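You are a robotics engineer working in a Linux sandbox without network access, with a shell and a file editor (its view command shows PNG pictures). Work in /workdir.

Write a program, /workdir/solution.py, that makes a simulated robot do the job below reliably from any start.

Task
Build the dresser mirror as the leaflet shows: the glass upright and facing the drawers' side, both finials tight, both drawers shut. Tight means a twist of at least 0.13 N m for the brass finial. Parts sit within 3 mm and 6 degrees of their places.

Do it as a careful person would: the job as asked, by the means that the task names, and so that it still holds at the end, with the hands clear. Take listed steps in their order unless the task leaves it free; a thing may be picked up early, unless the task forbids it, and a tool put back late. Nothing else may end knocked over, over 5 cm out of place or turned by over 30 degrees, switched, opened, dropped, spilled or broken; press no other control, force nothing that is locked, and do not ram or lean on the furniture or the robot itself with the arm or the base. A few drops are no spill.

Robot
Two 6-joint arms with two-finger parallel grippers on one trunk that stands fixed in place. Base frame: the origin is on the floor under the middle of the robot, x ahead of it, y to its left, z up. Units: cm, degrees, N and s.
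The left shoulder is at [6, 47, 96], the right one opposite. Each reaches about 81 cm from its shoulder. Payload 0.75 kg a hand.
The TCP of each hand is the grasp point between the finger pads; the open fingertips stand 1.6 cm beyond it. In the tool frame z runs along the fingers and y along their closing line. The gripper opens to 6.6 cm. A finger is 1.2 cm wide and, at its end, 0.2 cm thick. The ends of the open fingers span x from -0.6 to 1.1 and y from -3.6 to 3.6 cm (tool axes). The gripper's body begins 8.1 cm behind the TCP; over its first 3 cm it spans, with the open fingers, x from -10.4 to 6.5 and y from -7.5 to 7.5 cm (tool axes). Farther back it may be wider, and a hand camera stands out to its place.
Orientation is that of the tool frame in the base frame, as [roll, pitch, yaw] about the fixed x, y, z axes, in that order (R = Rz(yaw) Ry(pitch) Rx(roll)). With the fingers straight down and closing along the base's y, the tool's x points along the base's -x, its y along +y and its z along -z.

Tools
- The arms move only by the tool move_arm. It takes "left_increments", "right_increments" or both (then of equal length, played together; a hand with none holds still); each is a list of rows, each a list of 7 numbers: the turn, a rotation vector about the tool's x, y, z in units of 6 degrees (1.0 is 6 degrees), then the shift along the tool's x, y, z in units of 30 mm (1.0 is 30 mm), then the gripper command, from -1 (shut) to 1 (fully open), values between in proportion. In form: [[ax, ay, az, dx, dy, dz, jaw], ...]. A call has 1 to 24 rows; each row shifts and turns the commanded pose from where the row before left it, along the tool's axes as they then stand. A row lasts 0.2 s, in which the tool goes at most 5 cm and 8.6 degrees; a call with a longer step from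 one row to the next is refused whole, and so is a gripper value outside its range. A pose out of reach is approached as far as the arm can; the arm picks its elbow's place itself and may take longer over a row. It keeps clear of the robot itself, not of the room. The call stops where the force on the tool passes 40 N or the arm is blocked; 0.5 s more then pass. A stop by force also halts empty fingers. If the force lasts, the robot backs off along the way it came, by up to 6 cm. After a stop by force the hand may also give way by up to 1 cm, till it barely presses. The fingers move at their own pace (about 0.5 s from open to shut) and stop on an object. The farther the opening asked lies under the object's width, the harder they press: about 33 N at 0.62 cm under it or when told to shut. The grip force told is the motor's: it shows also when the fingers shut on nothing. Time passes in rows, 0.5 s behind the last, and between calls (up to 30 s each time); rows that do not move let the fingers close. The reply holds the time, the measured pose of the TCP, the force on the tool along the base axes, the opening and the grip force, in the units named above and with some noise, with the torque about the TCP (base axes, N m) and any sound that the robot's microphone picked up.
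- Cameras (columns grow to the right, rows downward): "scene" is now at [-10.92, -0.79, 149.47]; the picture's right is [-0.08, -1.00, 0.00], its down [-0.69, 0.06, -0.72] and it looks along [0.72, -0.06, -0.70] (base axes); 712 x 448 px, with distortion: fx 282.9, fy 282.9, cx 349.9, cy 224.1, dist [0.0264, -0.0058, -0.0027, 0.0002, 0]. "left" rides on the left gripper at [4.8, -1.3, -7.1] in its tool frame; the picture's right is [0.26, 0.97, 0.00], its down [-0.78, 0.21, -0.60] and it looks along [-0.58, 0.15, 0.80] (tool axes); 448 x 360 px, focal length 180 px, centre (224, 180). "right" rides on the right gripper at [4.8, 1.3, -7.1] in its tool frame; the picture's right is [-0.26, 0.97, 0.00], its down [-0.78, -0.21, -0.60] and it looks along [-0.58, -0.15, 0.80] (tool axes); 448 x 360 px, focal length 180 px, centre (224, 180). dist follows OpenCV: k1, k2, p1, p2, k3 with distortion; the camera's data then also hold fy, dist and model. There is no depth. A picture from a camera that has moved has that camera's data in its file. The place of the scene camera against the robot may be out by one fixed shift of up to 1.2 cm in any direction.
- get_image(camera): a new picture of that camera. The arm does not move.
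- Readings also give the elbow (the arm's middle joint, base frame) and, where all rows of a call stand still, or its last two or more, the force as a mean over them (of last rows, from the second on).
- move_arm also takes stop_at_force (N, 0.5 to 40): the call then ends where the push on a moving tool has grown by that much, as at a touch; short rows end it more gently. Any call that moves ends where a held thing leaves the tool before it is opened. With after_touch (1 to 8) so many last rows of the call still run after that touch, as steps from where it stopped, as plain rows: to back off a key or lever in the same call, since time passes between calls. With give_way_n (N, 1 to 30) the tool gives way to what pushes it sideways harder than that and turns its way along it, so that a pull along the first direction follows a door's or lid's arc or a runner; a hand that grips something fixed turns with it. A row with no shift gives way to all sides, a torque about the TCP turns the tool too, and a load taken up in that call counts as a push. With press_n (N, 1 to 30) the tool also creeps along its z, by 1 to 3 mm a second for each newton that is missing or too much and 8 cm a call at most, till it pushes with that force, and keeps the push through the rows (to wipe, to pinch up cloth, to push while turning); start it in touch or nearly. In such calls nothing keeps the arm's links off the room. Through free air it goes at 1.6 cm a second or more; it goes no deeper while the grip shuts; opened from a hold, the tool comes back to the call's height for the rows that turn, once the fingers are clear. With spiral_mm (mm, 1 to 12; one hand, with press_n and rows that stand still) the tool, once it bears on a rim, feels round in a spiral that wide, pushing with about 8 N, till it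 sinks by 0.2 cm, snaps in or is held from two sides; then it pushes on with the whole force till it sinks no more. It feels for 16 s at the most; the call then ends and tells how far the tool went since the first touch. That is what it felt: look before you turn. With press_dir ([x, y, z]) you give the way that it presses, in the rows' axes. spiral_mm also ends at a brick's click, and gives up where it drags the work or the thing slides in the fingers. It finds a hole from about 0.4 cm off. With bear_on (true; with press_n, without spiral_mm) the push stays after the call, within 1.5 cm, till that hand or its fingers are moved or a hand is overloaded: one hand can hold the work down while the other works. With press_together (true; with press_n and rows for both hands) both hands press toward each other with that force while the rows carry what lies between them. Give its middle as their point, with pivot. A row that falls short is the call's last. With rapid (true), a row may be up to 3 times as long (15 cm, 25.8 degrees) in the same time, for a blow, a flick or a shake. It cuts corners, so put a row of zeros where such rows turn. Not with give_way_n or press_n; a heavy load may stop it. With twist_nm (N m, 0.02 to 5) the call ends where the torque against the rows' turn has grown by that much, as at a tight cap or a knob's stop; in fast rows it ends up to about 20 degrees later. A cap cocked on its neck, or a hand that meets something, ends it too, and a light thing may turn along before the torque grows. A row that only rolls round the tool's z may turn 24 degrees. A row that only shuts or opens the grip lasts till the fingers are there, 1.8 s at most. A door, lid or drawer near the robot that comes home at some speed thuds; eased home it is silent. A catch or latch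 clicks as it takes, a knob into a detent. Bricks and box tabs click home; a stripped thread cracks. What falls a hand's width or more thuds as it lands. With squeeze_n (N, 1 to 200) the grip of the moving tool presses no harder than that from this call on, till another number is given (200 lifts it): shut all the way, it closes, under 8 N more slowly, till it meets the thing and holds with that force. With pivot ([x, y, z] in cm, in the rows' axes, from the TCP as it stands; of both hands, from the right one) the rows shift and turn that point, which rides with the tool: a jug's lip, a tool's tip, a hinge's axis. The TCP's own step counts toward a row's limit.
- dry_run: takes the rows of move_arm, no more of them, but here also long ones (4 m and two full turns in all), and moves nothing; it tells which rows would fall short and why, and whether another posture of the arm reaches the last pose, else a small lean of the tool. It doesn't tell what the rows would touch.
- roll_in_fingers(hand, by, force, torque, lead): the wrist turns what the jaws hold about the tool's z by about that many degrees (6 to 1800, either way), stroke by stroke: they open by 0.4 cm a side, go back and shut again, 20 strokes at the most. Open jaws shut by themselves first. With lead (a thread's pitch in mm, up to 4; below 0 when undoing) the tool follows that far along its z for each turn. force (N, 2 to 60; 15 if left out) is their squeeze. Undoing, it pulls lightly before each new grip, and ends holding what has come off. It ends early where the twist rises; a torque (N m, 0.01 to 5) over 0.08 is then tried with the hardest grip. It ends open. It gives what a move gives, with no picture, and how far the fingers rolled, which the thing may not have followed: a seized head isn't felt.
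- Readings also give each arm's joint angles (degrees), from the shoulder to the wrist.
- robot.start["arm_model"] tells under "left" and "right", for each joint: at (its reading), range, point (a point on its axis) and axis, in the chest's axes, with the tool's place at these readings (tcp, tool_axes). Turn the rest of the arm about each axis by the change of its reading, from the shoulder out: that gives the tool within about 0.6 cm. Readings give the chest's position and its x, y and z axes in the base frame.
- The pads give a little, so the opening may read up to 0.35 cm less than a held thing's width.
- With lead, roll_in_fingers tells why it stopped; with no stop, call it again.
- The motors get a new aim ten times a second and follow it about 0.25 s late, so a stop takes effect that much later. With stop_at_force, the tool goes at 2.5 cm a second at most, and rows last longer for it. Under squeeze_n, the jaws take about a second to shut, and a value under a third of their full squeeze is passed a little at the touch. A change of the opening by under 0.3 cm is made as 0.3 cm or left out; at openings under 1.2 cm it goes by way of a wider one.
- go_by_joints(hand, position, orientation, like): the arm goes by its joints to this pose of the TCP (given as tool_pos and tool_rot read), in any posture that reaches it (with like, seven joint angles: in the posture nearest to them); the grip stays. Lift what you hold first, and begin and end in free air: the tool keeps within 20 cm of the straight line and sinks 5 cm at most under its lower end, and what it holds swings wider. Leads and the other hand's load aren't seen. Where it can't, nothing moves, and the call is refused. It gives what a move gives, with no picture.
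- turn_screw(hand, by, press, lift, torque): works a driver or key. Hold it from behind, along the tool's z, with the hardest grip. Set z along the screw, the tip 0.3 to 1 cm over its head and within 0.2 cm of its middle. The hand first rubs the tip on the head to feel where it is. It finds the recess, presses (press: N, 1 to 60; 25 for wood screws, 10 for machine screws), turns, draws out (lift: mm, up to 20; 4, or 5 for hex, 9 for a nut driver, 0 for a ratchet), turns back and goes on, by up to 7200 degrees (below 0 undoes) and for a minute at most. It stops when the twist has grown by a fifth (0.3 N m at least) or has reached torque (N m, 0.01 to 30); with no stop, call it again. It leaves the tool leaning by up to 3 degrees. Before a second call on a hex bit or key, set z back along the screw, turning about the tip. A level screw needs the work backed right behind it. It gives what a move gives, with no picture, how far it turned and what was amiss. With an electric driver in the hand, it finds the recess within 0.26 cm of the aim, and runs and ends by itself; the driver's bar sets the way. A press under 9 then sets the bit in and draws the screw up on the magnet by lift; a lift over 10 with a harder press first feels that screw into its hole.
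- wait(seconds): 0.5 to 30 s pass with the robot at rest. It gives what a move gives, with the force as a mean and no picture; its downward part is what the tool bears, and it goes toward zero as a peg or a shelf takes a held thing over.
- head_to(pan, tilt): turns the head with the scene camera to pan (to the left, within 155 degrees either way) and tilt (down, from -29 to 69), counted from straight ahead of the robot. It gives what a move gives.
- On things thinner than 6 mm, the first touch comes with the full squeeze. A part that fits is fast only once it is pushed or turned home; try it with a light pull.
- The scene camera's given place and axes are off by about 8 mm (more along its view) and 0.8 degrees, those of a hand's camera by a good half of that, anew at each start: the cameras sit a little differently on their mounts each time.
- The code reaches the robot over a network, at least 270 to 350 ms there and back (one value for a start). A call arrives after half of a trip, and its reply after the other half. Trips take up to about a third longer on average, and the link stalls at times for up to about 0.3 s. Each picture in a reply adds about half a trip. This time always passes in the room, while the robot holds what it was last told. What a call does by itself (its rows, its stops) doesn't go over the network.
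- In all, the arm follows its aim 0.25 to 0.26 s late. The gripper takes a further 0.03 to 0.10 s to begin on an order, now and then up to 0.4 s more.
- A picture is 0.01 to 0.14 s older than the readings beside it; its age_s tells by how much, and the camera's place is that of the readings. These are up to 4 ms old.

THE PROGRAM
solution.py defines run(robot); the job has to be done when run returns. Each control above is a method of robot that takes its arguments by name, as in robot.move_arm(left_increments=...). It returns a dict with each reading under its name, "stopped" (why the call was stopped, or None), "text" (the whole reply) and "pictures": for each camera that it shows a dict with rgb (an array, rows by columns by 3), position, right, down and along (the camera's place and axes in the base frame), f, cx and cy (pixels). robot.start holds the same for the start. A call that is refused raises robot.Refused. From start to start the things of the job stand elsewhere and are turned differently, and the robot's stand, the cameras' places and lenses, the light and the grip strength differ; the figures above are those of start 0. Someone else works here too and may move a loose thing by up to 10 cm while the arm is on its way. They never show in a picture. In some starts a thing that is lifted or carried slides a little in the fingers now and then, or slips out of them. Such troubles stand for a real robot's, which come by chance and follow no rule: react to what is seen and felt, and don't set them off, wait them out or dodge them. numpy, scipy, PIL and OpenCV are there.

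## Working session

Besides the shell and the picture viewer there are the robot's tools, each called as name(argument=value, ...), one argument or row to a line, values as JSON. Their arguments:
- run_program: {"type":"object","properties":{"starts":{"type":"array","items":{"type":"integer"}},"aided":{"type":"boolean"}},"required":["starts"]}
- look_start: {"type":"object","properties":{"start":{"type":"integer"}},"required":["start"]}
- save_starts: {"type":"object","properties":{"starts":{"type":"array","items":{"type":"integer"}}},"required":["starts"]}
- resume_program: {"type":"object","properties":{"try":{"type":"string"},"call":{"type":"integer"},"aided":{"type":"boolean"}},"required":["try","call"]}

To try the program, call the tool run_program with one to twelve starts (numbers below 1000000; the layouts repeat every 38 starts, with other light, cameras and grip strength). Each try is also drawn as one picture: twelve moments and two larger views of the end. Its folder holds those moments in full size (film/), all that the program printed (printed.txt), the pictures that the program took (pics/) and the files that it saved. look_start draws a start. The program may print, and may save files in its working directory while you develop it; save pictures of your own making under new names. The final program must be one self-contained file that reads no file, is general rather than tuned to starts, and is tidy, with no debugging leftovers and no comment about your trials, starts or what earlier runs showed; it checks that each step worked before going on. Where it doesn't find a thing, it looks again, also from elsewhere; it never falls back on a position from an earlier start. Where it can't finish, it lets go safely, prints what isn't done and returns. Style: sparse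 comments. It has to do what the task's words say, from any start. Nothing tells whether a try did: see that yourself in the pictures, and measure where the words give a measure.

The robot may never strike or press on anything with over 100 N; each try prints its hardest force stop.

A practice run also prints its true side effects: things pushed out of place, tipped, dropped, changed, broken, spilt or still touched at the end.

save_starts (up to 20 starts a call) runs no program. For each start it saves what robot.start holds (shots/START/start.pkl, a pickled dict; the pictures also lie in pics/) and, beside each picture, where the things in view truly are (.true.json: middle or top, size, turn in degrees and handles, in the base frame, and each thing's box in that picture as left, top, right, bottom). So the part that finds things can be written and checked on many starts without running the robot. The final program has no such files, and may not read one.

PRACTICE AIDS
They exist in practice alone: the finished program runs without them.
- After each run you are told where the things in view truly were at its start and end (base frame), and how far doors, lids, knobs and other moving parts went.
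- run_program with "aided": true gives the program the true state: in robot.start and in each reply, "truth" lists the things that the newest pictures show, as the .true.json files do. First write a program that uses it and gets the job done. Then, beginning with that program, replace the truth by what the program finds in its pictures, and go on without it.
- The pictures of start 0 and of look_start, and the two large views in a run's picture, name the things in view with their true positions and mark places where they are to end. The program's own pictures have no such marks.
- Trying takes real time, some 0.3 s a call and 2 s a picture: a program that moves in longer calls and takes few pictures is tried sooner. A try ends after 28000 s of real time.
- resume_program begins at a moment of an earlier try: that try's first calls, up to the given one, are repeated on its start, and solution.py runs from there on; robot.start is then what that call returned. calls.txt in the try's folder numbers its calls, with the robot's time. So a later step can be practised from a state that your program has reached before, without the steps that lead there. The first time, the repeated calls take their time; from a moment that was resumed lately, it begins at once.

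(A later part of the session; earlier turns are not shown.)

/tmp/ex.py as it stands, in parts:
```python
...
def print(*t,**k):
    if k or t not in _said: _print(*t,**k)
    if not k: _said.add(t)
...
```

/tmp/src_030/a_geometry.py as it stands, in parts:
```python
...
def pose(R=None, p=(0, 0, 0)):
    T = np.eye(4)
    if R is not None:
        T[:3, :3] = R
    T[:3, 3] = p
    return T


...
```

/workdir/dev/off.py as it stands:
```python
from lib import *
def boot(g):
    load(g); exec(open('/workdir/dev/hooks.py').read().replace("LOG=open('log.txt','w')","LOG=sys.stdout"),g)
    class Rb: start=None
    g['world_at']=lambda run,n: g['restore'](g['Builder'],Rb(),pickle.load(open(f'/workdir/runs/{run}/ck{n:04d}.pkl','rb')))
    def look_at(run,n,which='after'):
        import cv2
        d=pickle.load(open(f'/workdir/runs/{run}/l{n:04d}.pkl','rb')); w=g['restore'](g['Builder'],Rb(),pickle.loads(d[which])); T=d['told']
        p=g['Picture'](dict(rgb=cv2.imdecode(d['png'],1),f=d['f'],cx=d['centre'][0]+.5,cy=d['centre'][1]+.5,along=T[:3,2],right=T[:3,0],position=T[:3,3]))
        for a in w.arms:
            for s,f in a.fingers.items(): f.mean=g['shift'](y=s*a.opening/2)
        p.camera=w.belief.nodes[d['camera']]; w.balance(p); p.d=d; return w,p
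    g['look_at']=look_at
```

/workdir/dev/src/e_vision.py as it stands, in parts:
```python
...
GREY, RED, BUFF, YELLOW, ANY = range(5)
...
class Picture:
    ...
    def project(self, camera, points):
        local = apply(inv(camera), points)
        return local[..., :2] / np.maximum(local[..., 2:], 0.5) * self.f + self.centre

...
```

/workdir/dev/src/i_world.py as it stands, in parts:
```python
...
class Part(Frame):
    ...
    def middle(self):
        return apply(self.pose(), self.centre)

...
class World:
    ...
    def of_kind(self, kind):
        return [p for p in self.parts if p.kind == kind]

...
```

```bash
cd /workdir/dev; cat src/p_build.py
```

```text
# ---------------------------------------------------------------- the job

STUD_TOP = UPRIGHT_LENGTH + STUD
SEATS = {
    "upright": [shift(s * MORTISE_X, MORTISE_Y, PLINTH_TOP) @ turn(Z, (s > 0) * math.pi) for s in (1, -1)],
    "mirror": [shift(0, MORTISE_Y, PLINTH_TOP + GROOVE_END + 0.26 - PIN_Z)],
    "rail": [shift(0, MORTISE_Y, PLINTH_TOP + UPRIGHT_LENGTH)],
    "finial": [shift(s * MORTISE_X, MORTISE_Y, PLINTH_TOP + UPRIGHT_LENGTH + RAIL_BASE) for s in (1, -1)],
    "drawer": [shift(s * DRAWER_X, PLINTH_FRONT, DRAWER_Z) for s in (1, -1)],
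}
# Offsets from the seat along the plinth's axes: where a part is first looked at, lined up, and let go.
APPROACHES = {"upright": [(0, 0, 5), (0, 0, 2.5), (0, 0, 0)],
              "mirror": [(0, -3.2, 8.9), (0, 0, 8.5), (0, 0, 0)],
              "rail": [(0, 0, 4.0), (0, 0, 2.85), (0, 0, 0)],
              "finial": [(0, 0, 2.8), (0, 0, 1.75), (0, 0, 0)],
              "drawer": [(0, -10.5, 1.5), (0, -9.35, 0.09), (0, -3.9, 0.08)]}
# The points of a part that have to meet their counterparts.
MATING = {"upright": [(0, 0, -TENON)], "mirror": [(s * 8.0, 0, PIN_Z) for s in BOTH], "finial": [(0, 0, 0)],
          "rail": [(s * MORTISE_X, 0, 0) for s in BOTH], "drawer": [(0, DRAWER_LENGTH, 1.5)]}


# entry: how far from its seat a part first meets the others; beyond: how far the hand aims past the seat
Fitting = collections.namedtuple("Fitting", "direction tolerance entry beyond seated")
FITS = {"upright": Fitting(-Z, 0.13, TENON, 0.8, 0.25), "mirror": Fitting(-Z, 0.12, 7.78, 0.2, 0.6),
        "rail": Fitting(-Z, 0.09, STUD, 0.3, 0.25), "finial": Fitting(-Z, 0.07, STUD - RAIL_BASE, 0.0, 1.0),
        "drawer": Fitting(Y, 0.12, DRAWER_LENGTH, 0, 0.2)}
# Stops of a corner's way in: how far toward the opening's corner, how deep, and by how many degrees tilted.
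DIPS = {"upright": [(-0.25, 0, 7), (0.3, 0.1, 7), (0.3, 0.55, 7), (0.15, 0.9, 0)],
        "drawer": [(-0.25, 0.25, 5), (0.3, 0.5, 5), (0.15, 0.9, 0)]}
# Distance and slope from which the other hand watches.
VIEWS = {"upright": (15, 30), "mirror": (19, 35), "rail": (19, 30), "finial": (13, 15), "drawer": (15, 45)}
STROKE, TIGHT, FRAME_DOWN, FINIAL_DOWN = 320 * DEG, 0.17, 0.18, 0.35
ORDER, MOST_STEPS = ("upright", "mirror", "rail", "finial", "drawer"), 20


def ways_to(part, plinth, seats):
    return np.array([plinth @ shifts(APPROACHES[part.kind]) @ T for seat in seats for T in alike(part, seat)])


class Builder(Handler):
    def place_plinth(self):
        for _ in range(10):
            goal = work_spot(self)
            if awkwardness(self, plinth_state(self)) < awkwardness(self, goal) + 1.2 + 0.4 * self.plinth.attempts:
                return
            way, hit, stretches = plan_slide(self, goal)
            say('slide', plinth_state(self), goal, [p.kind for p in hit], [(a.name, g, len(p)) for a, g, p in stretches])
            final = self.board.pose() @ ground_poses(goal)
            poses, halves = plinth_hull(self, way)
            keep_off = [(poses[:, 0], np.tile(halves + 1, (len(way), 1))), moved(final, boxes([-15, 15, -22, 13, 0, 5]))]
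            hit += [p for p in self.parts if p.kind in SMALL and p.known and p not in hit
                    and clearance(p.hull(), moved(final, boxes([-13.5, 13.5, -19, 12, 0, 5]))) < 0.5]
            for part in hit:
                self.bring(part, ways_to(part, final, SEATS[part.kind]), keep_off)
            if not hit:
                self.slide(*stretches[0])
        raise Trouble("the plinth does not come within reach")

    def slide(self, arm, g, poses):
        """Drags the plinth by the wall of a mortise."""
        plinth = self.plinth
        self.take(arm, plinth, g)
        plinth.attempts += 1
        start = arm.pose()
        path = inverse(arm.side, shift(z=-0.1) @ poses @ inv(poses[0]) @ start)
        if np.isnan(path).any():
            raise Trouble("the plinth cannot be dragged that far")
        for piece in np.array_split(path, math.ceil(len(path) / 9)):
            arm.follow(arm.paced(np.vstack([arm.angles(), piece]), 1.0, 4.0))
            self.unsettle(plinth, 1)
            self.look(arm)
        # The plinth trails the hand, so the hand goes on by what is missing.
        missing = np.clip(gap(plinth.pose(), poses[-1]), -spread6((1, 1, 0), (0, 0, 5)), spread6((1, 1, 0), (0, 0, 5)))
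        beyond = inverse(arm.side, nudged(plinth.pose(), missing) @ inv(plinth.pose()) @ forward(arm.side, path[-1]))
        if np.isfinite(beyond).all():
            arm.follow(arm.paced([path[-1], beyond], 0.5, 2))
        self.come_to_rest(plinth)
        self.let_go(arm, arm.grasp.opening, 3.0)
        self.look(arm)
        self.look()

    def seat_of(self, part):
        """Where the part belongs, given how the uprights really stand."""
        P = self.plinth.pose()
        T = P @ part.seat
        if part.kind in ("upright", "drawer"):
            return T
        top = (0, 0, UPRIGHT_LENGTH if part.kind == "mirror" else STUD_TOP)
        planned, real = np.moveaxis([(apply(P @ u.seat, top), apply(u.pose(), top)) for u in self.of_kind("upright")], 1, 0)
        if part.kind == "finial":
            return shift(*(real - planned)[np.linalg.norm(planned - T[:3, 3], axis=1).argmin()] * (1, 1, 0)) @ T
        skewed = wrap(heading(real[1] - real[0]) - heading(planned[1] - planned[0]))
        return nudged(T, np.array([*(real - planned).mean(0)[:2], 0, 0, 0, skewed]))

    def misfit(self, part):
        """How far each mating point is from its place, along the plinth's axes."""
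        points = MATING[part.kind]
        return (apply(part.pose(), points) - apply(self.seat_of(part), points)) @ self.plinth.pose()[:3, :3]

    def tool_at(self, arm, offset, tilt=np.zeros(3)):
        """The hand's pose for the held part at an offset from its seat, tilted about its first mating point."""
        R, seat = self.plinth.pose()[:3, :3], self.seat_of(arm.held)
        pivot = shift(*apply(seat, MATING[arm.held.kind][0]))
        return pose(rot(R @ tilt), R @ offset + pivot[:3, 3]) @ inv(pivot) @ seat @ inv(arm.held.mean)

    def look_twice(self, arm):
        self.look(arm)
        self.look(self.other(arm))
        if self.plinth.doubted:
            raise Trouble("the plinth is not where it was")

    def watch_joint(self, arm, gazes):
        """Brings the other hand's camera to bear on the held part's mating points, from a new direction."""
        part, helper = arm.held, self.other(arm)
        lined_up = shift(*self.plinth.pose()[:3, :3] @ APPROACHES[part.kind][1]) @ self.seat_of(part)
        points = apply(lined_up, MATING[part.kind])
        # The holding hand's own camera tells least across its closing line.
        blind = heading(arm.pose()[:3, 1]) + math.pi / 2
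        self.watch(helper, [*points, *(points - Z)], *VIEWS[part.kind], [(blind, 4)] + [(g, 2) for g in gazes[-1:]])
        gazes.append(heading(points.mean(0) - helper.camera.pose()[:3, 3]))
        say('  gaze off blind', round(abs(wrap(2 * (gazes[-1] - blind))) / 2 / DEG))
        self.look(helper)

    def present(self, part):
        """Brings a part to the start of its way in; returns the arm."""
        taken = [p.seat[0, 3] for p in self.of_kind(part.kind) if p.fitted and p is not part]
        seats = [T for T in SEATS[part.kind] if all(abs(T[0, 3] - x) > 1 for x in taken)]
        if part.kind == "upright" and part.attempts < 3:
            seats = seats[-1:]
        arm, k = self.bring(part, ways_to(part, self.plinth.pose(), seats))
        part.seat = [T for seat in seats for T in alike(part, seat)][k]
        self.go_to_pose(arm, self.tool_at(arm, APPROACHES[part.kind][0]))
        if not self.sits_well(arm):
            raise Trouble(f"the {part.kind} has shifted in the fingers")
        return arm

    def line_up(self, arm, offset, tilt, tolerance):
        """Brings the held part to an offset from its seat, until both cameras agree that it is there."""
        part = arm.held
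        direction = self.plinth.pose()[:3, :3] @ FITS[part.kind].direction
        for attempt in range(7):
            self.approach(arm, self.tool_at(arm, offset, tilt), direction, gain=2 / (attempt + 2.5))
            if not attempt:
                self.look_twice(arm)
            say('  lined', np.round(self.misfit(part) - offset, 2).tolist())
            if np.linalg.norm((self.misfit(part) - offset) / tolerance, axis=1).max() < 0.8 + 0.1 * attempt:
                return

    def advance(self, arm, tools, cm, keep_lead=False):
        """Moves the held part where it may touch, and looks where it has got to."""
        for start, end in zip(tools, tools[1:]):
            arm.follow(arm.line(end, cm, 1.5, start), keep_lead and start is tools[0])
            say('  felt', np.round(self.misfit(arm.held), 2).tolist())
        self.unsettle(self.plinth, 0.2)
        self.unsettle(arm.held, 0.5)
        self.look(self.other(arm))
        self.look(arm)
        say('  misfit', np.round(self.misfit(arm.held), 2).tolist())

    def corner_first(self, arm, attempt):
        """Offsets and tilts by which one corner of a tenon or drawer dips into its opening and slides to the corner."""
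        kind = arm.held.kind
        inward, lined_up = FITS[kind].direction, np.array(APPROACHES[kind][1])
        rim = -FITS[kind].entry * inward + lined_up * (inward == 0)
        outward = (arm.pose()[:3, 3] - SHOULDER * (1, arm.side, 1)) @ self.plinth.pose()[:3, :3]
        # A tenon jams on the rim when a steep hand pushes it away from the arm.
        sense = -1 if kind == "upright" and arm.pose()[2, 2] < -0.55 else 1
        corners = np.array(list(itertools.product(BOTH, BOTH))) @ np.eye(3)[inward == 0]
        stops = [(DIPS[kind][0][0], (lined_up - rim) @ inward, DIPS[kind][0][2])] + DIPS[kind]
        ways = [[(rim + along * corner + depth * inward, np.cross(corner, inward) * degrees * DEG)
                 for along, depth, degrees in stops] for corner in corners[np.argsort(-sense * corners @ outward)]]
        ways = [way for way in ways if all(self.has_room(arm, self.tool_at(arm, *stop)) for stop in way)]
        return ways[attempt // 2 % len(ways)] if ways else None

    def enter(self, arm):
        """Starts the held part into its place; returns the offset that it has reached."""
        part, fit, gazes = arm.held, FITS[arm.held.kind], []
        lined_up, direction = np.array(APPROACHES[part.kind][1]), fit.direction
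        for attempt, wander in enumerate([(0, 0), (0, 0), (0, 0), (0, 1), (0, -1), (1, 0), (-1, 0)]):
            if attempt:
                arm.follow(arm.line(self.tool_at(arm, lined_up - direction)))
            for fitted in self.parts:
                if fitted.fitted:
                    self.unsettle(fitted, 0.3)
            if attempt < 3 or attempt == 5:
                self.watch_joint(arm, gazes)
            if part.kind == "mirror" and not attempt:
                self.approach(arm, self.tool_at(arm, (0, -2.4, 8.7)), -Z)
                self.look_twice(arm)
            start = lined_up + 1.2 * fit.tolerance * (wander @ np.eye(3)[direction == 0])
            straight = [(start, np.zeros(3)), (start + direction * (0.7 - start @ direction - fit.entry), np.zeros(3))]
            way = part.kind in DIPS and self.corner_first(arm, attempt) or straight
            self.line_up(arm, *way[0], np.where(direction == 0, fit.tolerance, 0.3))
            checkpoint(self, 'lined')
            self.advance(arm, [self.tool_at(arm, *stop) for stop in way], 0.25, keep_lead=True)
            if (-self.misfit(part) @ direction).max() < fit.entry - 0.3:
                return self.misfit(part).mean(0)
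        raise Trouble(f"the {part.kind} does not go into its place")

    def draw_out(self, arm):
        """Takes the held part straight back if it is some way into its place."""
        fit, offset = FITS[arm.held.kind], self.misfit(arm.held).mean(0)
        out = -offset @ fit.direction
        if norm(np.cross(offset, fit.direction)) < 1.5 and out < fit.entry + 1.5:
            back = self.plinth.pose()[:3, :3] @ fit.direction * (out - fit.entry - 1.5)
            arm.follow(arm.line(shift(*back) @ arm.pose(), 0.5))

    def jostled(self, scale=0.3):
        """Allows for a touch of the plinth and of what is fitted to it."""
        self.unsettle(self.plinth, scale)
        for part in self.parts:
            if part.fitted:
                self.unsettle(part, 1)

    def release(self, arm):
        """Lets go of a part that sits in its place, and looks how it stays."""
        part = arm.held
        part.attach(self.plinth)
        part.fitted = True
        self.jostled()
        self.let_go(arm, arm.grasp.opening)
        self.look_twice(arm)
        say('  released', deg6(gap(part.seat, part.mean)))

    def lower_into_place(self, part):
        """Upright, mirror, rail and finial: lines the part up, presses it down and lets go."""
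        arm, fit = self.present(part), FITS[part.kind]
        reached = self.enter(arm)
        for extra in (0, 0.5, 1):
            end = reached * (1, 1, 0) - Z * (fit.beyond + extra)
            self.advance(arm, [self.tool_at(arm, reached), self.tool_at(arm, end)], 0.4)
            reached = self.misfit(part).mean(0)
            if self.misfit(part)[:, 2].max() < fit.seated:
                return self.release(arm)
        raise Trouble(f"the {part.kind} does not go all the way down")

    def wound_up(self, arm, part):
        """The grasp on a finial from above and on the wrist's axis, rolled back for a full stroke."""
        grasp, foot = nth(GRASPS["finial"], 0), pose(None, part.pose()[:3, 3])
        toward, pick = unit(np.cross(Z, SHOULDER * (1, arm.side, 1) - foot[:3, 3])), grasp.pick @ shift(PAD_X)
        leaning = np.array([foot @ turn(toward, lean * DEG) for lean in range(8)])
        q = inverse(arm.side, shift(z=2.2) @ leaning @ pick)
        k = (strain(q * (1, 1, 1, 1, 1, 0)) + 0.4 * np.arange(8)).argmin()
        if np.isnan(q[k]).any():
            raise Trouble("the finial is out of reach from above")
        return grasp._replace(pick=inv(part.pose()) @ leaning[k] @ turn(Z, STROKE / 2 - arm.side * q[k, 5]) @ pick)

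    def stroke(self, arm, part, trying):
        """One turn of the wrist with a finial, or a short slow one to try it; returns whether it withstood the twist."""
        grasp = nth(GRASPS["finial"], 0)
        rolled, firm = arm.screw(*((45 * DEG, 4 * DEG) if trying else (STROKE, 15 * DEG)), TIGHT)
        gripped = abs(arm.opening - grasp.width) < 0.3
        if firm and gripped:
            arm.bear_down(0.9)
            say('  bore', arm.pose()[:3, 3], DEV['reply'][arm.name+'_contact_force'])
        arm.wind_back(-rolled, grasp.opening)
        part.mean = part.mean @ shift(z=-PITCH * gripped * rolled / (2 * math.pi))
        return firm and gripped

    def tighten(self, part):
        """Screws a finial down, stroke by stroke, until it twice withstands the twist, and looks that it sits."""
        arm, grasp, firm, doubts = self.nearest_arm(part.middle()), nth(GRASPS["finial"], 0), 0, 0
        self.reach_for(arm, part, self.wound_up(arm, part), STAND_OFF, 2.2)
        for _ in range(14):
            firm = firm + 1 if self.stroke(arm, part, firm > 0) else 0
            self.jostled(1)
            self.look(arm)
            doubts = doubts + 1 if part.doubted else 0
            say('  finial', np.round(self.misfit(part), 2))
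            if firm >= 2 or doubts >= 2:
                break
            for _ in range(3):
                goal = part.pose() @ self.wound_up(arm, part).pick
                self.approach(arm, goal, -Z, gain=0.6)
                if norm(gap(arm.pose(), goal)[:3] / (0.15, 0.15, 0.3)) < 1:
                    break
        self.let_go(arm, grasp.opening, 3.0)
        self.look_over(arm)
        for push in (1.5, 2.2):
            if self.misfit(self.rail)[:, 2].max() > FRAME_DOWN or DEV.pop('force_press', 0):
                self.look_over(self.press_frame(push))
        if firm < 2 or part.doubted or self.misfit(part)[0, 2] > FINIAL_DOWN:
            raise Trouble("the finial does not screw down")

    def look_over(self, arm):
        """Looks at the whole piece, allowing that the hand may have pulled the frame up by a finial."""
        fitted = [p for p in self.parts if p.fitted]
        self.withdraw(self.other(arm))
        self.watch(arm, [p.middle() for p in fitted + [self.plinth]], 28, 25)
        self.jostled()
        for part in fitted:
            if part.kind != "drawer":
                part.loosen(spread6((0, 0, 0.2), (0, 0.5 * (part is self.rail), 0)))
        self.look(arm)
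        say('  over', ' '.join(p.kind[:3] + str(np.round(self.misfit(p)[:, 2], 2)) for p in fitted))

    def press_frame(self, cm):
        """Pinches the crest and pushes the frame down into its mortises; returns the arm."""
        grasps = GRASPS["rail"]
        arm, g = self.handiest(self.rail, grasps.pick, grasps.opening, grasps.cost + 1 + grasps.tool[:, 2, 2],
                               lowered(self.rail.pose()[None])[0])
        self.reach_for(arm, self.rail, nth(grasps, g), STAND_OFF, 2.2)
        arm.set_jaw(0)
        start = arm.pose()
        arm.follow(np.vstack([arm.line(shift(z=-cm) @ start, 0.3), arm.line(shift(z=-0.5) @ start)]))
        self.let_go(arm, grasps.opening[g])
        return arm

    def handiest(self, part, tools, openings, extra, way):
        """The arm and the number of the tool pose on a fitted part that suit a way best."""
        fixed = self.obstacles(but=[part])
        costs = np.array([grasp_costs(arm, tools, openings, way[None], fixed)[0] for arm in self.arms]) + extra
        if not np.isfinite(costs).any():
            raise Trouble(f"no hand can push on the {part.kind}")
        a, g = np.unravel_index(costs.argmin(), costs.shape)
        say('push', part.kind, a, g, costs.min())
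        return self.arms[a], g

    def put_in(self, part):
        """Slides a drawer in as far as the fingers let it go."""
        arm = self.present(part)
        reached = self.enter(arm)
        self.advance(arm, [self.tool_at(arm, reached), self.tool_at(arm, APPROACHES["drawer"][2])], 0.6)
        if self.misfit(part)[0, 1] < -4.9:
            raise Trouble("the drawer sticks")
        self.release(arm)

    def push_home(self, part):
        """Pushes a drawer until the gap behind its front is seen to be closed."""
        way = self.plinth.pose() @ shifts(np.outer((self.misfit(part)[0, 1] - 2.5, 0), Y)) @ part.seat
        arm, g = self.handiest(part, PUSHES, np.full(len(PUSHES), PUSH_OPENING), 0.2 * np.arange(len(PUSHES)), way)

        def tool(y):
            return self.plinth.pose() @ shift(y=y) @ part.seat @ PUSHES[g]

        self.withdraw(self.other(arm))
        arm.jaw = PUSH_OPENING
        self.go_to_pose(arm, way[0] @ PUSHES[g])
        self.confirm(arm, part)
        for beyond in (0.5, 0.8, 1.2):
            start = tool(self.misfit(part)[0, 1] - 0.8)
            self.approach(arm, start, self.plinth.pose()[:3, 1])
            arm.follow(arm.line(tool(beyond), 0.3, start=start), keep_lead=True)
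            reached = min(gap(tool(0), arm.pose())[:3] @ self.plinth.pose()[:3, 1], 0)
            say('  pushed', deg6(gap(tool(0), arm.pose())))
            arm.follow(arm.line(tool(reached - 3)))
            part.reset(self.plinth, shift(y=reached - 0.1) @ part.seat, spread6((0.1, 0.3, 0.06), 0.7))
            self.unsettle(self.plinth, 1)
            self.look(arm)
            say('  shut', deg6(gap(part.seat, part.mean)))
            if self.misfit(part)[0, 1] > -0.15 and not part.doubted:
                return
        raise Trouble("the drawer does not shut")

    def inspect(self, part):
        """Looks at a fitted part from up to three sides, until a picture bears it out."""
        arm, gazes = self.nearest_arm(part.middle()), []
        self.withdraw(self.other(arm))
        for _ in range(3):
            self.unsettle(part, 1)
            self.watch(arm, part.landmarks(), 20, 35, gazes)
            gazes.append((heading(part.middle() - arm.camera.pose()[:3, 3]), 3))
            support = self.look(arm).support[part]
            say('  inspect', part.kind, support)
            part.doubted = support.amount < 15 or support.share < 0.58
            if not part.doubted:
                return

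    def empty(self, arm):
        part = arm.held
        if part is self.plinth or part and not arm.holds():
            self.come_to_rest(part, 3 * FLAT)
            part.doubted = True
            self.let_go(arm, arm.grasp.opening, 3.0)
        elif part:
            try:
                if part.seat is not None:
                    self.draw_out(arm)
                self.put_away(arm)
            except Trouble:
                if arm.holds():
                    self.set_down(arm)
                self.empty(arm)

    def regain(self, afresh):
        """After trouble: empties the hands and finds what is in doubt."""
        for arm in self.arms:
            self.empty(arm)
        if afresh:
            self.start_afresh()
        if not self.board.known:
            self.find_board()
        for part in self.parts:
            if part.doubted and part.fitted:
                self.inspect(part)
            if part.doubted:
                part.known = part.fitted = part.done = False
        self.survey()

    def start_afresh(self):
        """Drops what is known of the arms' errors and the loose parts, since a wrong belief may be in the way."""
        for arm in self.arms:
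            arm.joints.loosen(0.5)
        self.head.loosen(spread6(0.5, 0.5))
        self.board.known = False
        for part in self.parts:
            part.failures = np.minimum(part.failures, 2)
            if not part.fitted and (part is not self.plinth or not any(p.fitted for p in self.parts)):
                part.known = False

    def check(self):
        """Looks the finished piece over from both sides, and takes back what is not right."""
        for arm in self.arms:
            self.look_over(arm)
        for part in self.parts[1:]:
            off = gap(part.seat, part.mean)
            say('  final', part.kind, deg6(off), part.doubted)
            flawed = {"drawer": off[1] < -0.25, "finial": off[2] > FINIAL_DOWN, "mirror": abs(off[3]) > 5 * DEG}
            part.done = not (part.doubted or flawed.get(part.kind))

    def step(self):
        """Does the next thing on the leaflet."""
        left = [p for p in self.parts[1:] if not p.done]
        part = min(left, key=lambda p: (ORDER.index(p.kind), not p.fitted, p.attempts, p.middle()[0]))
        part.attempts += 1
        for needed in (self.plinth, part):
            if not needed.known:
                raise Trouble(f"the {needed.kind} is not in sight")
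        if not any(p.fitted for p in self.parts):
            self.place_plinth()
        if part.kind == "drawer":
            if not part.fitted:
                self.put_in(part)
            self.push_home(part)
        else:
            if not part.fitted:
                self.lower_into_place(part)
            if part.kind == "finial":
                self.tighten(part)
        part.done = True
        if len(left) == 1:
            self.check()

    def unfinished(self):
        return [p.kind for p in self.parts[1:] if not p.done]


def run(robot):
    builder, setbacks = Builder(robot), (Trouble, robot.Refused, ValueError, np.linalg.LinAlgError)
    in_a_row = 0
    for _ in range(MOST_STEPS):
        try:
            builder.regain(afresh=in_a_row % 3 == 2)
            checkpoint(builder, 'step')
            builder.step()
            in_a_row = 0
        except setbacks as setback:
            in_a_row += 1
            say('TROUBLE', setback if isinstance(setback, Trouble) else traceback.format_exc())
            print(f"Trying again: {setback}.")
        if not builder.unfinished():
            break
    for action, arm in itertools.product((builder.empty, builder.withdraw), builder.arms):
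        with contextlib.suppress(*setbacks):
            action(arm)
    print("Not done: " + ", ".join(builder.unfinished()) if builder.unfinished() else "The dresser mirror is built.")
```

```bash
cd /workdir/dev; cat /tmp/v2.py; echo ------; cat /tmp/v5.py; echo -----; cat /tmp/t6.py; echo ----; ls ../runs | tail -22; grep -E "plan|TROUBLE|find |jaw|noplan" ../runs/033_start25/log.txt | cut -c1-170 | head -50
```

```text
import sys; sys.path.insert(0,'/workdir/dev')
from off import *
t=time.time(); boot(globals()); print('boot',time.time()-t)
def pics(run,ns):
    w,p=look_at(run,ns[-1]); out=[]
    for n in ns:
        _,q=look_at(run,n); q.camera=w.belief.nodes[q.d['camera']]; out.append(q)
    DEV['truth']=p.d['truth']+out[0].d['truth']
    return w,out
if __name__=='__main__':
  for ns in ((15,16,17),(20,21,22),(25,26,27),(30,31,32),(26,)):
    w,ps=pics('030_start31',ns)
    if ns[0]==15:
        for p in w.parts[:6]: find(w,p,ps)
    d=[p for p in w.of_kind('drawer') if not p.known][0]
    find(w,d,ps)
  for n in (350,355,399):
    w,ps=pics('030_start25',(n,)); f=max(w.of_kind('finial'),key=lambda p:p.middle()[0]); find(w,f,ps,f.middle()); print(f.pose()[:3,2])
------
import sys; sys.path.insert(0,'/tmp')
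from t3 import *
w=ideal(25); part=max(w.of_kind('finial'),key=lambda p:p.middle()[0]); G=GRASPS['finial']; arm=w.arms[1]
print(part.pose(),w.board.pose())
w.mirror.seen=w.rail.seen=False
fixed=w.obstacles(but=[part]); rows=[]
for T in alike(part,part.pose())[:1]:
    for g in range(len(G.tool)):
        H=T@G.pick[g]; q=inverse(-1,H)
        if np.isnan(q).any() or H[2,2]>0: continue
        qs=np.array([q,inverse(-1,shift(z=LIFT)@H),inverse(-1,H@shift(z=-2.5))])
        if q[1]<71*DEG: print(g,'w',G.width[g],'dir',np.round(H[:3,2],2),'x',np.round(H[:3,0],2),'q',np.round(q/DEG),'q2',np.round(qs[:,1]/DEG,1),'str',np.round(strain(qs),1),'room',np.round(clearance(arm_boxes(-1,qs,G.opening[g]),fixed),2))
for th in (35,40,45,50,60):
    z=np.array([math.sin(th*DEG)*math.cos(30*DEG),math.sin(th*DEG)*math.sin(30*DEG),-math.cos(th*DEG)])
    print(th,np.round(inverse(-1,pose(frame(z,Z),np.array([68.5,-10.4,75.2])-1.2*z))/DEG,1))
-----
import sys,re; sys.path.insert(0,'/tmp')
from t3 import *
import t3
out=[]
t3.say=lambda *a: out.append(' '.join(map(str,a[1:]))) if a[0] in('plan','noplan') else None
class Done(Exception): pass
class Fake(Builder):
    def take(s,arm,part,g,stand_off=5): s.now=part
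    def lift(s,*a): return True
    def sits_well(s,*a): return True
    def look(s,*a): pass
    def lay_down(s,arm,T): s.now.mean=inv(s.board.pose())@T
    def slide(s,arm,g,poses): s.plinth.mean=inv(s.board.pose())@poses[-1]; out.append('SLIDE '+arm.name[0])
    def go_to_pose(s,*a): raise Done
    def tool_at(s,*a): return None
for s in map(int,sys.argv[1:]):
    w=ideal(s); w.__class__=Fake; t0=time.time(); del out[:]
    try: w.place_plinth()
    except Trouble as e: print(s,'PLINTH',e,out); continue
    for kind in ("upright", "mirror", "rail", "finial", "drawer"):
        for n in range(5):
            left=[p for p in w.of_kind(kind) if p.known and not p.fitted]
            if not left: break
            part=min(left,key=lambda p:(p.attempts,p.middle()[0])); part.attempts+=1
            try: w.present(part)
            except Trouble as e: out.append('FAIL')
            except Done:
                part.parent=w.plinth; part.mean=part.seat; part.fitted=True
                if kind=='finial': out[-1]+=' lean%.0f'%(angle_between(part.seat[:3,2],Z)/DEG)
    print(s,sum(p.known for p in w.parts),'OK' if all(p.fitted for p in w.parts[1:] if p.known) else 'BAD',' | '.join(re.sub(r'spot.*','>',o).replace('cost ','').replace('take ','t').replace(' direct','').replace('upright','up').replace('left','L').replace('right ','R ') for o in out),'%.0fs'%(time.time()-t0),flush=True)
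----
022_start4
022_start7
023_start13
024_start13
025_start13
026_start13
027_start13
028_start13
029_start13
030_start0
030_start15
030_start17
030_start21
030_start25
030_start26
030_start31
030_start35
030_start4
030_start5
031_start15
032_start17
033_start25
[351] find finial True [(4, 0.76), (4, 0.53), (4, 0.51)] [ 68.56 -10.24  74.69]  fin err[ 0.1  0.2 -0.5] t90 1.4s
[351] noplan finial [ 68.56 -10.24  74.69] take inf give 0.0
[351] TROUBLE no grasp brings the finial to its place
[351] noplan finial [ 68.56 -10.24  74.69] take inf give 0.0
[351] TROUBLE no grasp brings the finial to its place
[365] find drawer False [(121, 0.61), (113, 0.65), (55, 0.9)] [ 46.32 -38.46  75.85]  7.9s
[365] find drawer False [(125, 0.62), (113, 0.64), (13, 0.52)] [54.81 40.94 76.69]  7.9s
[365] find finial False [(0, 1.0), (0, 0.78), (0, 0.91)] [ 68.56 -10.12  74.64]  1.9s
[365] find drawer False [(122, 0.61), (113, 0.65), (54, 0.9)] [ 46.32 -38.46  75.85]  7.8s
[365] find drawer False [(119, 0.62), (112, 0.64), (44, 0.91)] [54.81 40.94 76.69]  8.0s
[365] find finial False [(0, 0.86), (0, 1.0), (0, 0.98)] [ 68.56 -10.12  74.64]  1.9s
[369] find drawer True [(222, 0.93), (218, 0.93), (154, 0.95)] [54.74 41.06 76.89]  dra err[-0.5  0.5  0.2] t0 8.4s
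[369] find drawer False [(5, 0.56), (2, 0.42), (2, 0.47)] [54.85 40.92 76.69]  4.9s
[369] find finial False [(0, 0.73), (0, 0.95), (0, 0.82)] [ 68.56 -10.14  74.64]  1.6s
[369] find drawer False [(7, 0.43), (3, 0.59), (2, 0.51)] [54.85 40.92 76.69]  5.2s
[369] find finial False [(0, 0.81), (0, 1.0), (0, 0.77)] [ 68.56 -10.14  74.64]  1.7s
[373] find drawer False [(0, 0.47), (0, 0.45), (0, 0.31)] [54.83 40.88 76.69]  5.3s
[373] find finial False [(6, 0.72), (3, 0.62), (0, 0.65)] [ 68.52 -10.19  74.64]  2.3s
[373] find drawer False [(0, 0.35), (0, 0.28), (0, 0.31)] [54.83 40.88 76.69]  5.7s
[373] find finial False [(1, 0.59), (0, 0.73), (0, 0.66)] [ 68.52 -10.19  74.64]  2.3s
[378] find drawer False [(67, 0.79), (63, 0.76), (0, 0.59)] [54.81 40.89 76.67]  10.8s
[378] find finial False [(1, 0.57), (0, 0.8), (-3, 0.62)] [ 68.5  -10.19  74.62]  3.4s
[378] find drawer True [(63, 0.78), (60, 0.79), (0, 0.61)] [ 46.26 -38.62  75.83]  dra err[-0.3  0.2  0. ] t0 11.0s
[378] find finial False [(0, 0.81), (0, 0.79), (-2, 0.62)] [ 68.5  -10.18  74.63]  3.3s
[383] find finial False [(1, 0.71), (0, 0.44), (0, 0.66)] [ 68.5  -10.16  74.63]  2.8s
[383] find finial False [(0, 0.63), (0, 0.64), (0, 0.52)] [ 68.5  -10.16  74.63]  2.8s
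[388] find finial False [(8, 0.76), (8, 0.76), (7, 0.75)] [ 68.48 -10.2   74.63]  3.1s
[388] find finial True [(7, 0.81), (5, 0.68), (5, 0.63)] [ 67.77 -10.3   75.42]  fin err[-0.7  0.1  0.2] t90 3.1s
[391] find finial False [(9, 0.56), (8, 0.75), (8, 0.71)] [ 67.55 -10.21  75.45]  1.1s
[391] TROUBLE the finial is not where it was
[394] find finial False [(12, 0.7), (12, 0.67), (12, 0.67)] [ 67.56 -10.22  75.46]  2.3s
[394] find finial False [(11, 0.67), (10, 0.66), (10, 0.63)] [ 67.56 -10.22  75.46]  2.3s
[399] find finial False [(0, 0.88), (0, 0.98), (0, 0.49)] [ 67.55 -10.22  75.46]  2.2s
[399] find finial False [(0, 0.92), (0, 0.98), (0, 0.42)] [ 67.55 -10.22  75.46]  2.3s
[404] find finial False [] [ 67.54 -10.23  75.45]  1.5s
[404] find finial False [] [ 67.54 -10.23  75.45]  1.5s
[409] find finial False [(8, 0.54), (8, 0.55), (6, 0.75)] [ 67.54 -10.22  75.44]  3.2s
[409] find finial True [(8, 0.68), (7, 0.45), (7, 0.53)] [ 67.77 -10.26  75.4 ]  fin err[-0.7  0.1  0.2] t90 3.2s
[412] find finial True [(7, 0.74), (6, 0.81), (4, 0.58)] [ 68.07 -10.11  75.25]  fin err[-0.4  0.3  0. ] t90 1.2s
[412] plan finial right 188 cost 21.6 take 15.6 spot [ 63.16 -30.65  75.26]
[418]   jaw r 0.0 -> 2.53 32.6 [ 66.83 -10.77  76.48]
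[419]   jaw r 5.95 -> 5.91 0.1 [ 66.82 -10.78  76.43]
[421] TROUBLE the fingers missed the finial
[424] find finial False [(12, 0.64), (11, 0.62), (11, 0.66)] [ 68.08 -10.1   75.26]  2.5s
[424] find finial True [(11, 0.71), (10, 0.66), (10, 0.58)] [67.68 -9.62 75.62]  fin err[-0.8  0.3  0.4] t90 2.7s
[426] find finial True [(10, 0.75), (5, 0.53), (5, 0.57)] [68.18 -9.25 75.09]  fin err[-0.3  0.6 -0.1] t90 1.4s
[426] noplan finial [68.18 -9.25 75.09] take inf give 0.0
[426] TROUBLE no grasp brings the finial to its place
[439] find drawer True [(212, 0.95), (211, 0.93), (159, 0.72)] [54.71 41.02 76.73]  dra err[-0.5  0.4  0. ] t0 8.0s
[439] find drawer False [(4, 0.58), (3, 0.5), (1, 0.46)] [ 46.3  -38.46  75.85]  5.2s
```

```bash
cd /workdir/dev; cat > /tmp/w1.py <<'E'
import sys; sys.path.insert(0,'/tmp')
from v2 import *
tiles=[]
for n in (351,391,412,426,445):
    w,p=look_at('033_start25',n); f=max(w.of_kind('finial'),key=lambda p:p.middle()[0])
    t=[t for t in p.d['truth'] if 'finial' in t['name'] and t['centre'][0]>60]
    print(n,[(x['centre'],x['yaw'],x['tilt']) for x in t], f.pose()[:3,2], p.camera.pose()[:3,3])
    uv=p.project(p.camera.pose(),np.array(t[0]['centre'],float)); u,v=uv.astype(int)
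    crop=p.rgb[max(v-30,0):v+30,max(u-30,0):u+30]; h=p.hues[[RED,YELLOW,GREY]].transpose(1,2,0)[max(v-30,0):v+30,max(u-30,0):u+30]
    tiles.append(np.vstack([cv2.resize(a,(300,300),interpolation=cv2.INTER_CUBIC) for a in (crop[...,::-1].astype(np.uint8),(255*h[...,::-1]).astype(np.uint8))]))
cv2.imwrite('/tmp/m.png',np.hstack(tiles))
E
OMP_NUM_THREADS=1 python3 /tmp/w1.py
```

```text
boot 1.714308500289917
351 [([68.5, -10.4, 75.2], -170.0, 90)] [0.04 0.02 1.  ] [ 55.22 -22.85  87.77]
391 [([68.5, -10.4, 75.2], -170.0, 90)] [0.06 0.08 0.99] [ 53.54 -10.22  92.34]
412 [([68.5, -10.4, 75.2], -170.0, 90)] [0.03 0.06 1.  ] [ 54.59 -15.73  92.28]
426 [([68.5, -9.9, 75.2], 179.0, 90)] [-0.03  0.04  1.  ] [ 54.89 -22.39  88.29]
445 [([68.5, -9.9, 75.2], 179.0, 90)] [-0.06 -0.02  1.  ] [ 54.41 -21.6   88.75]
```

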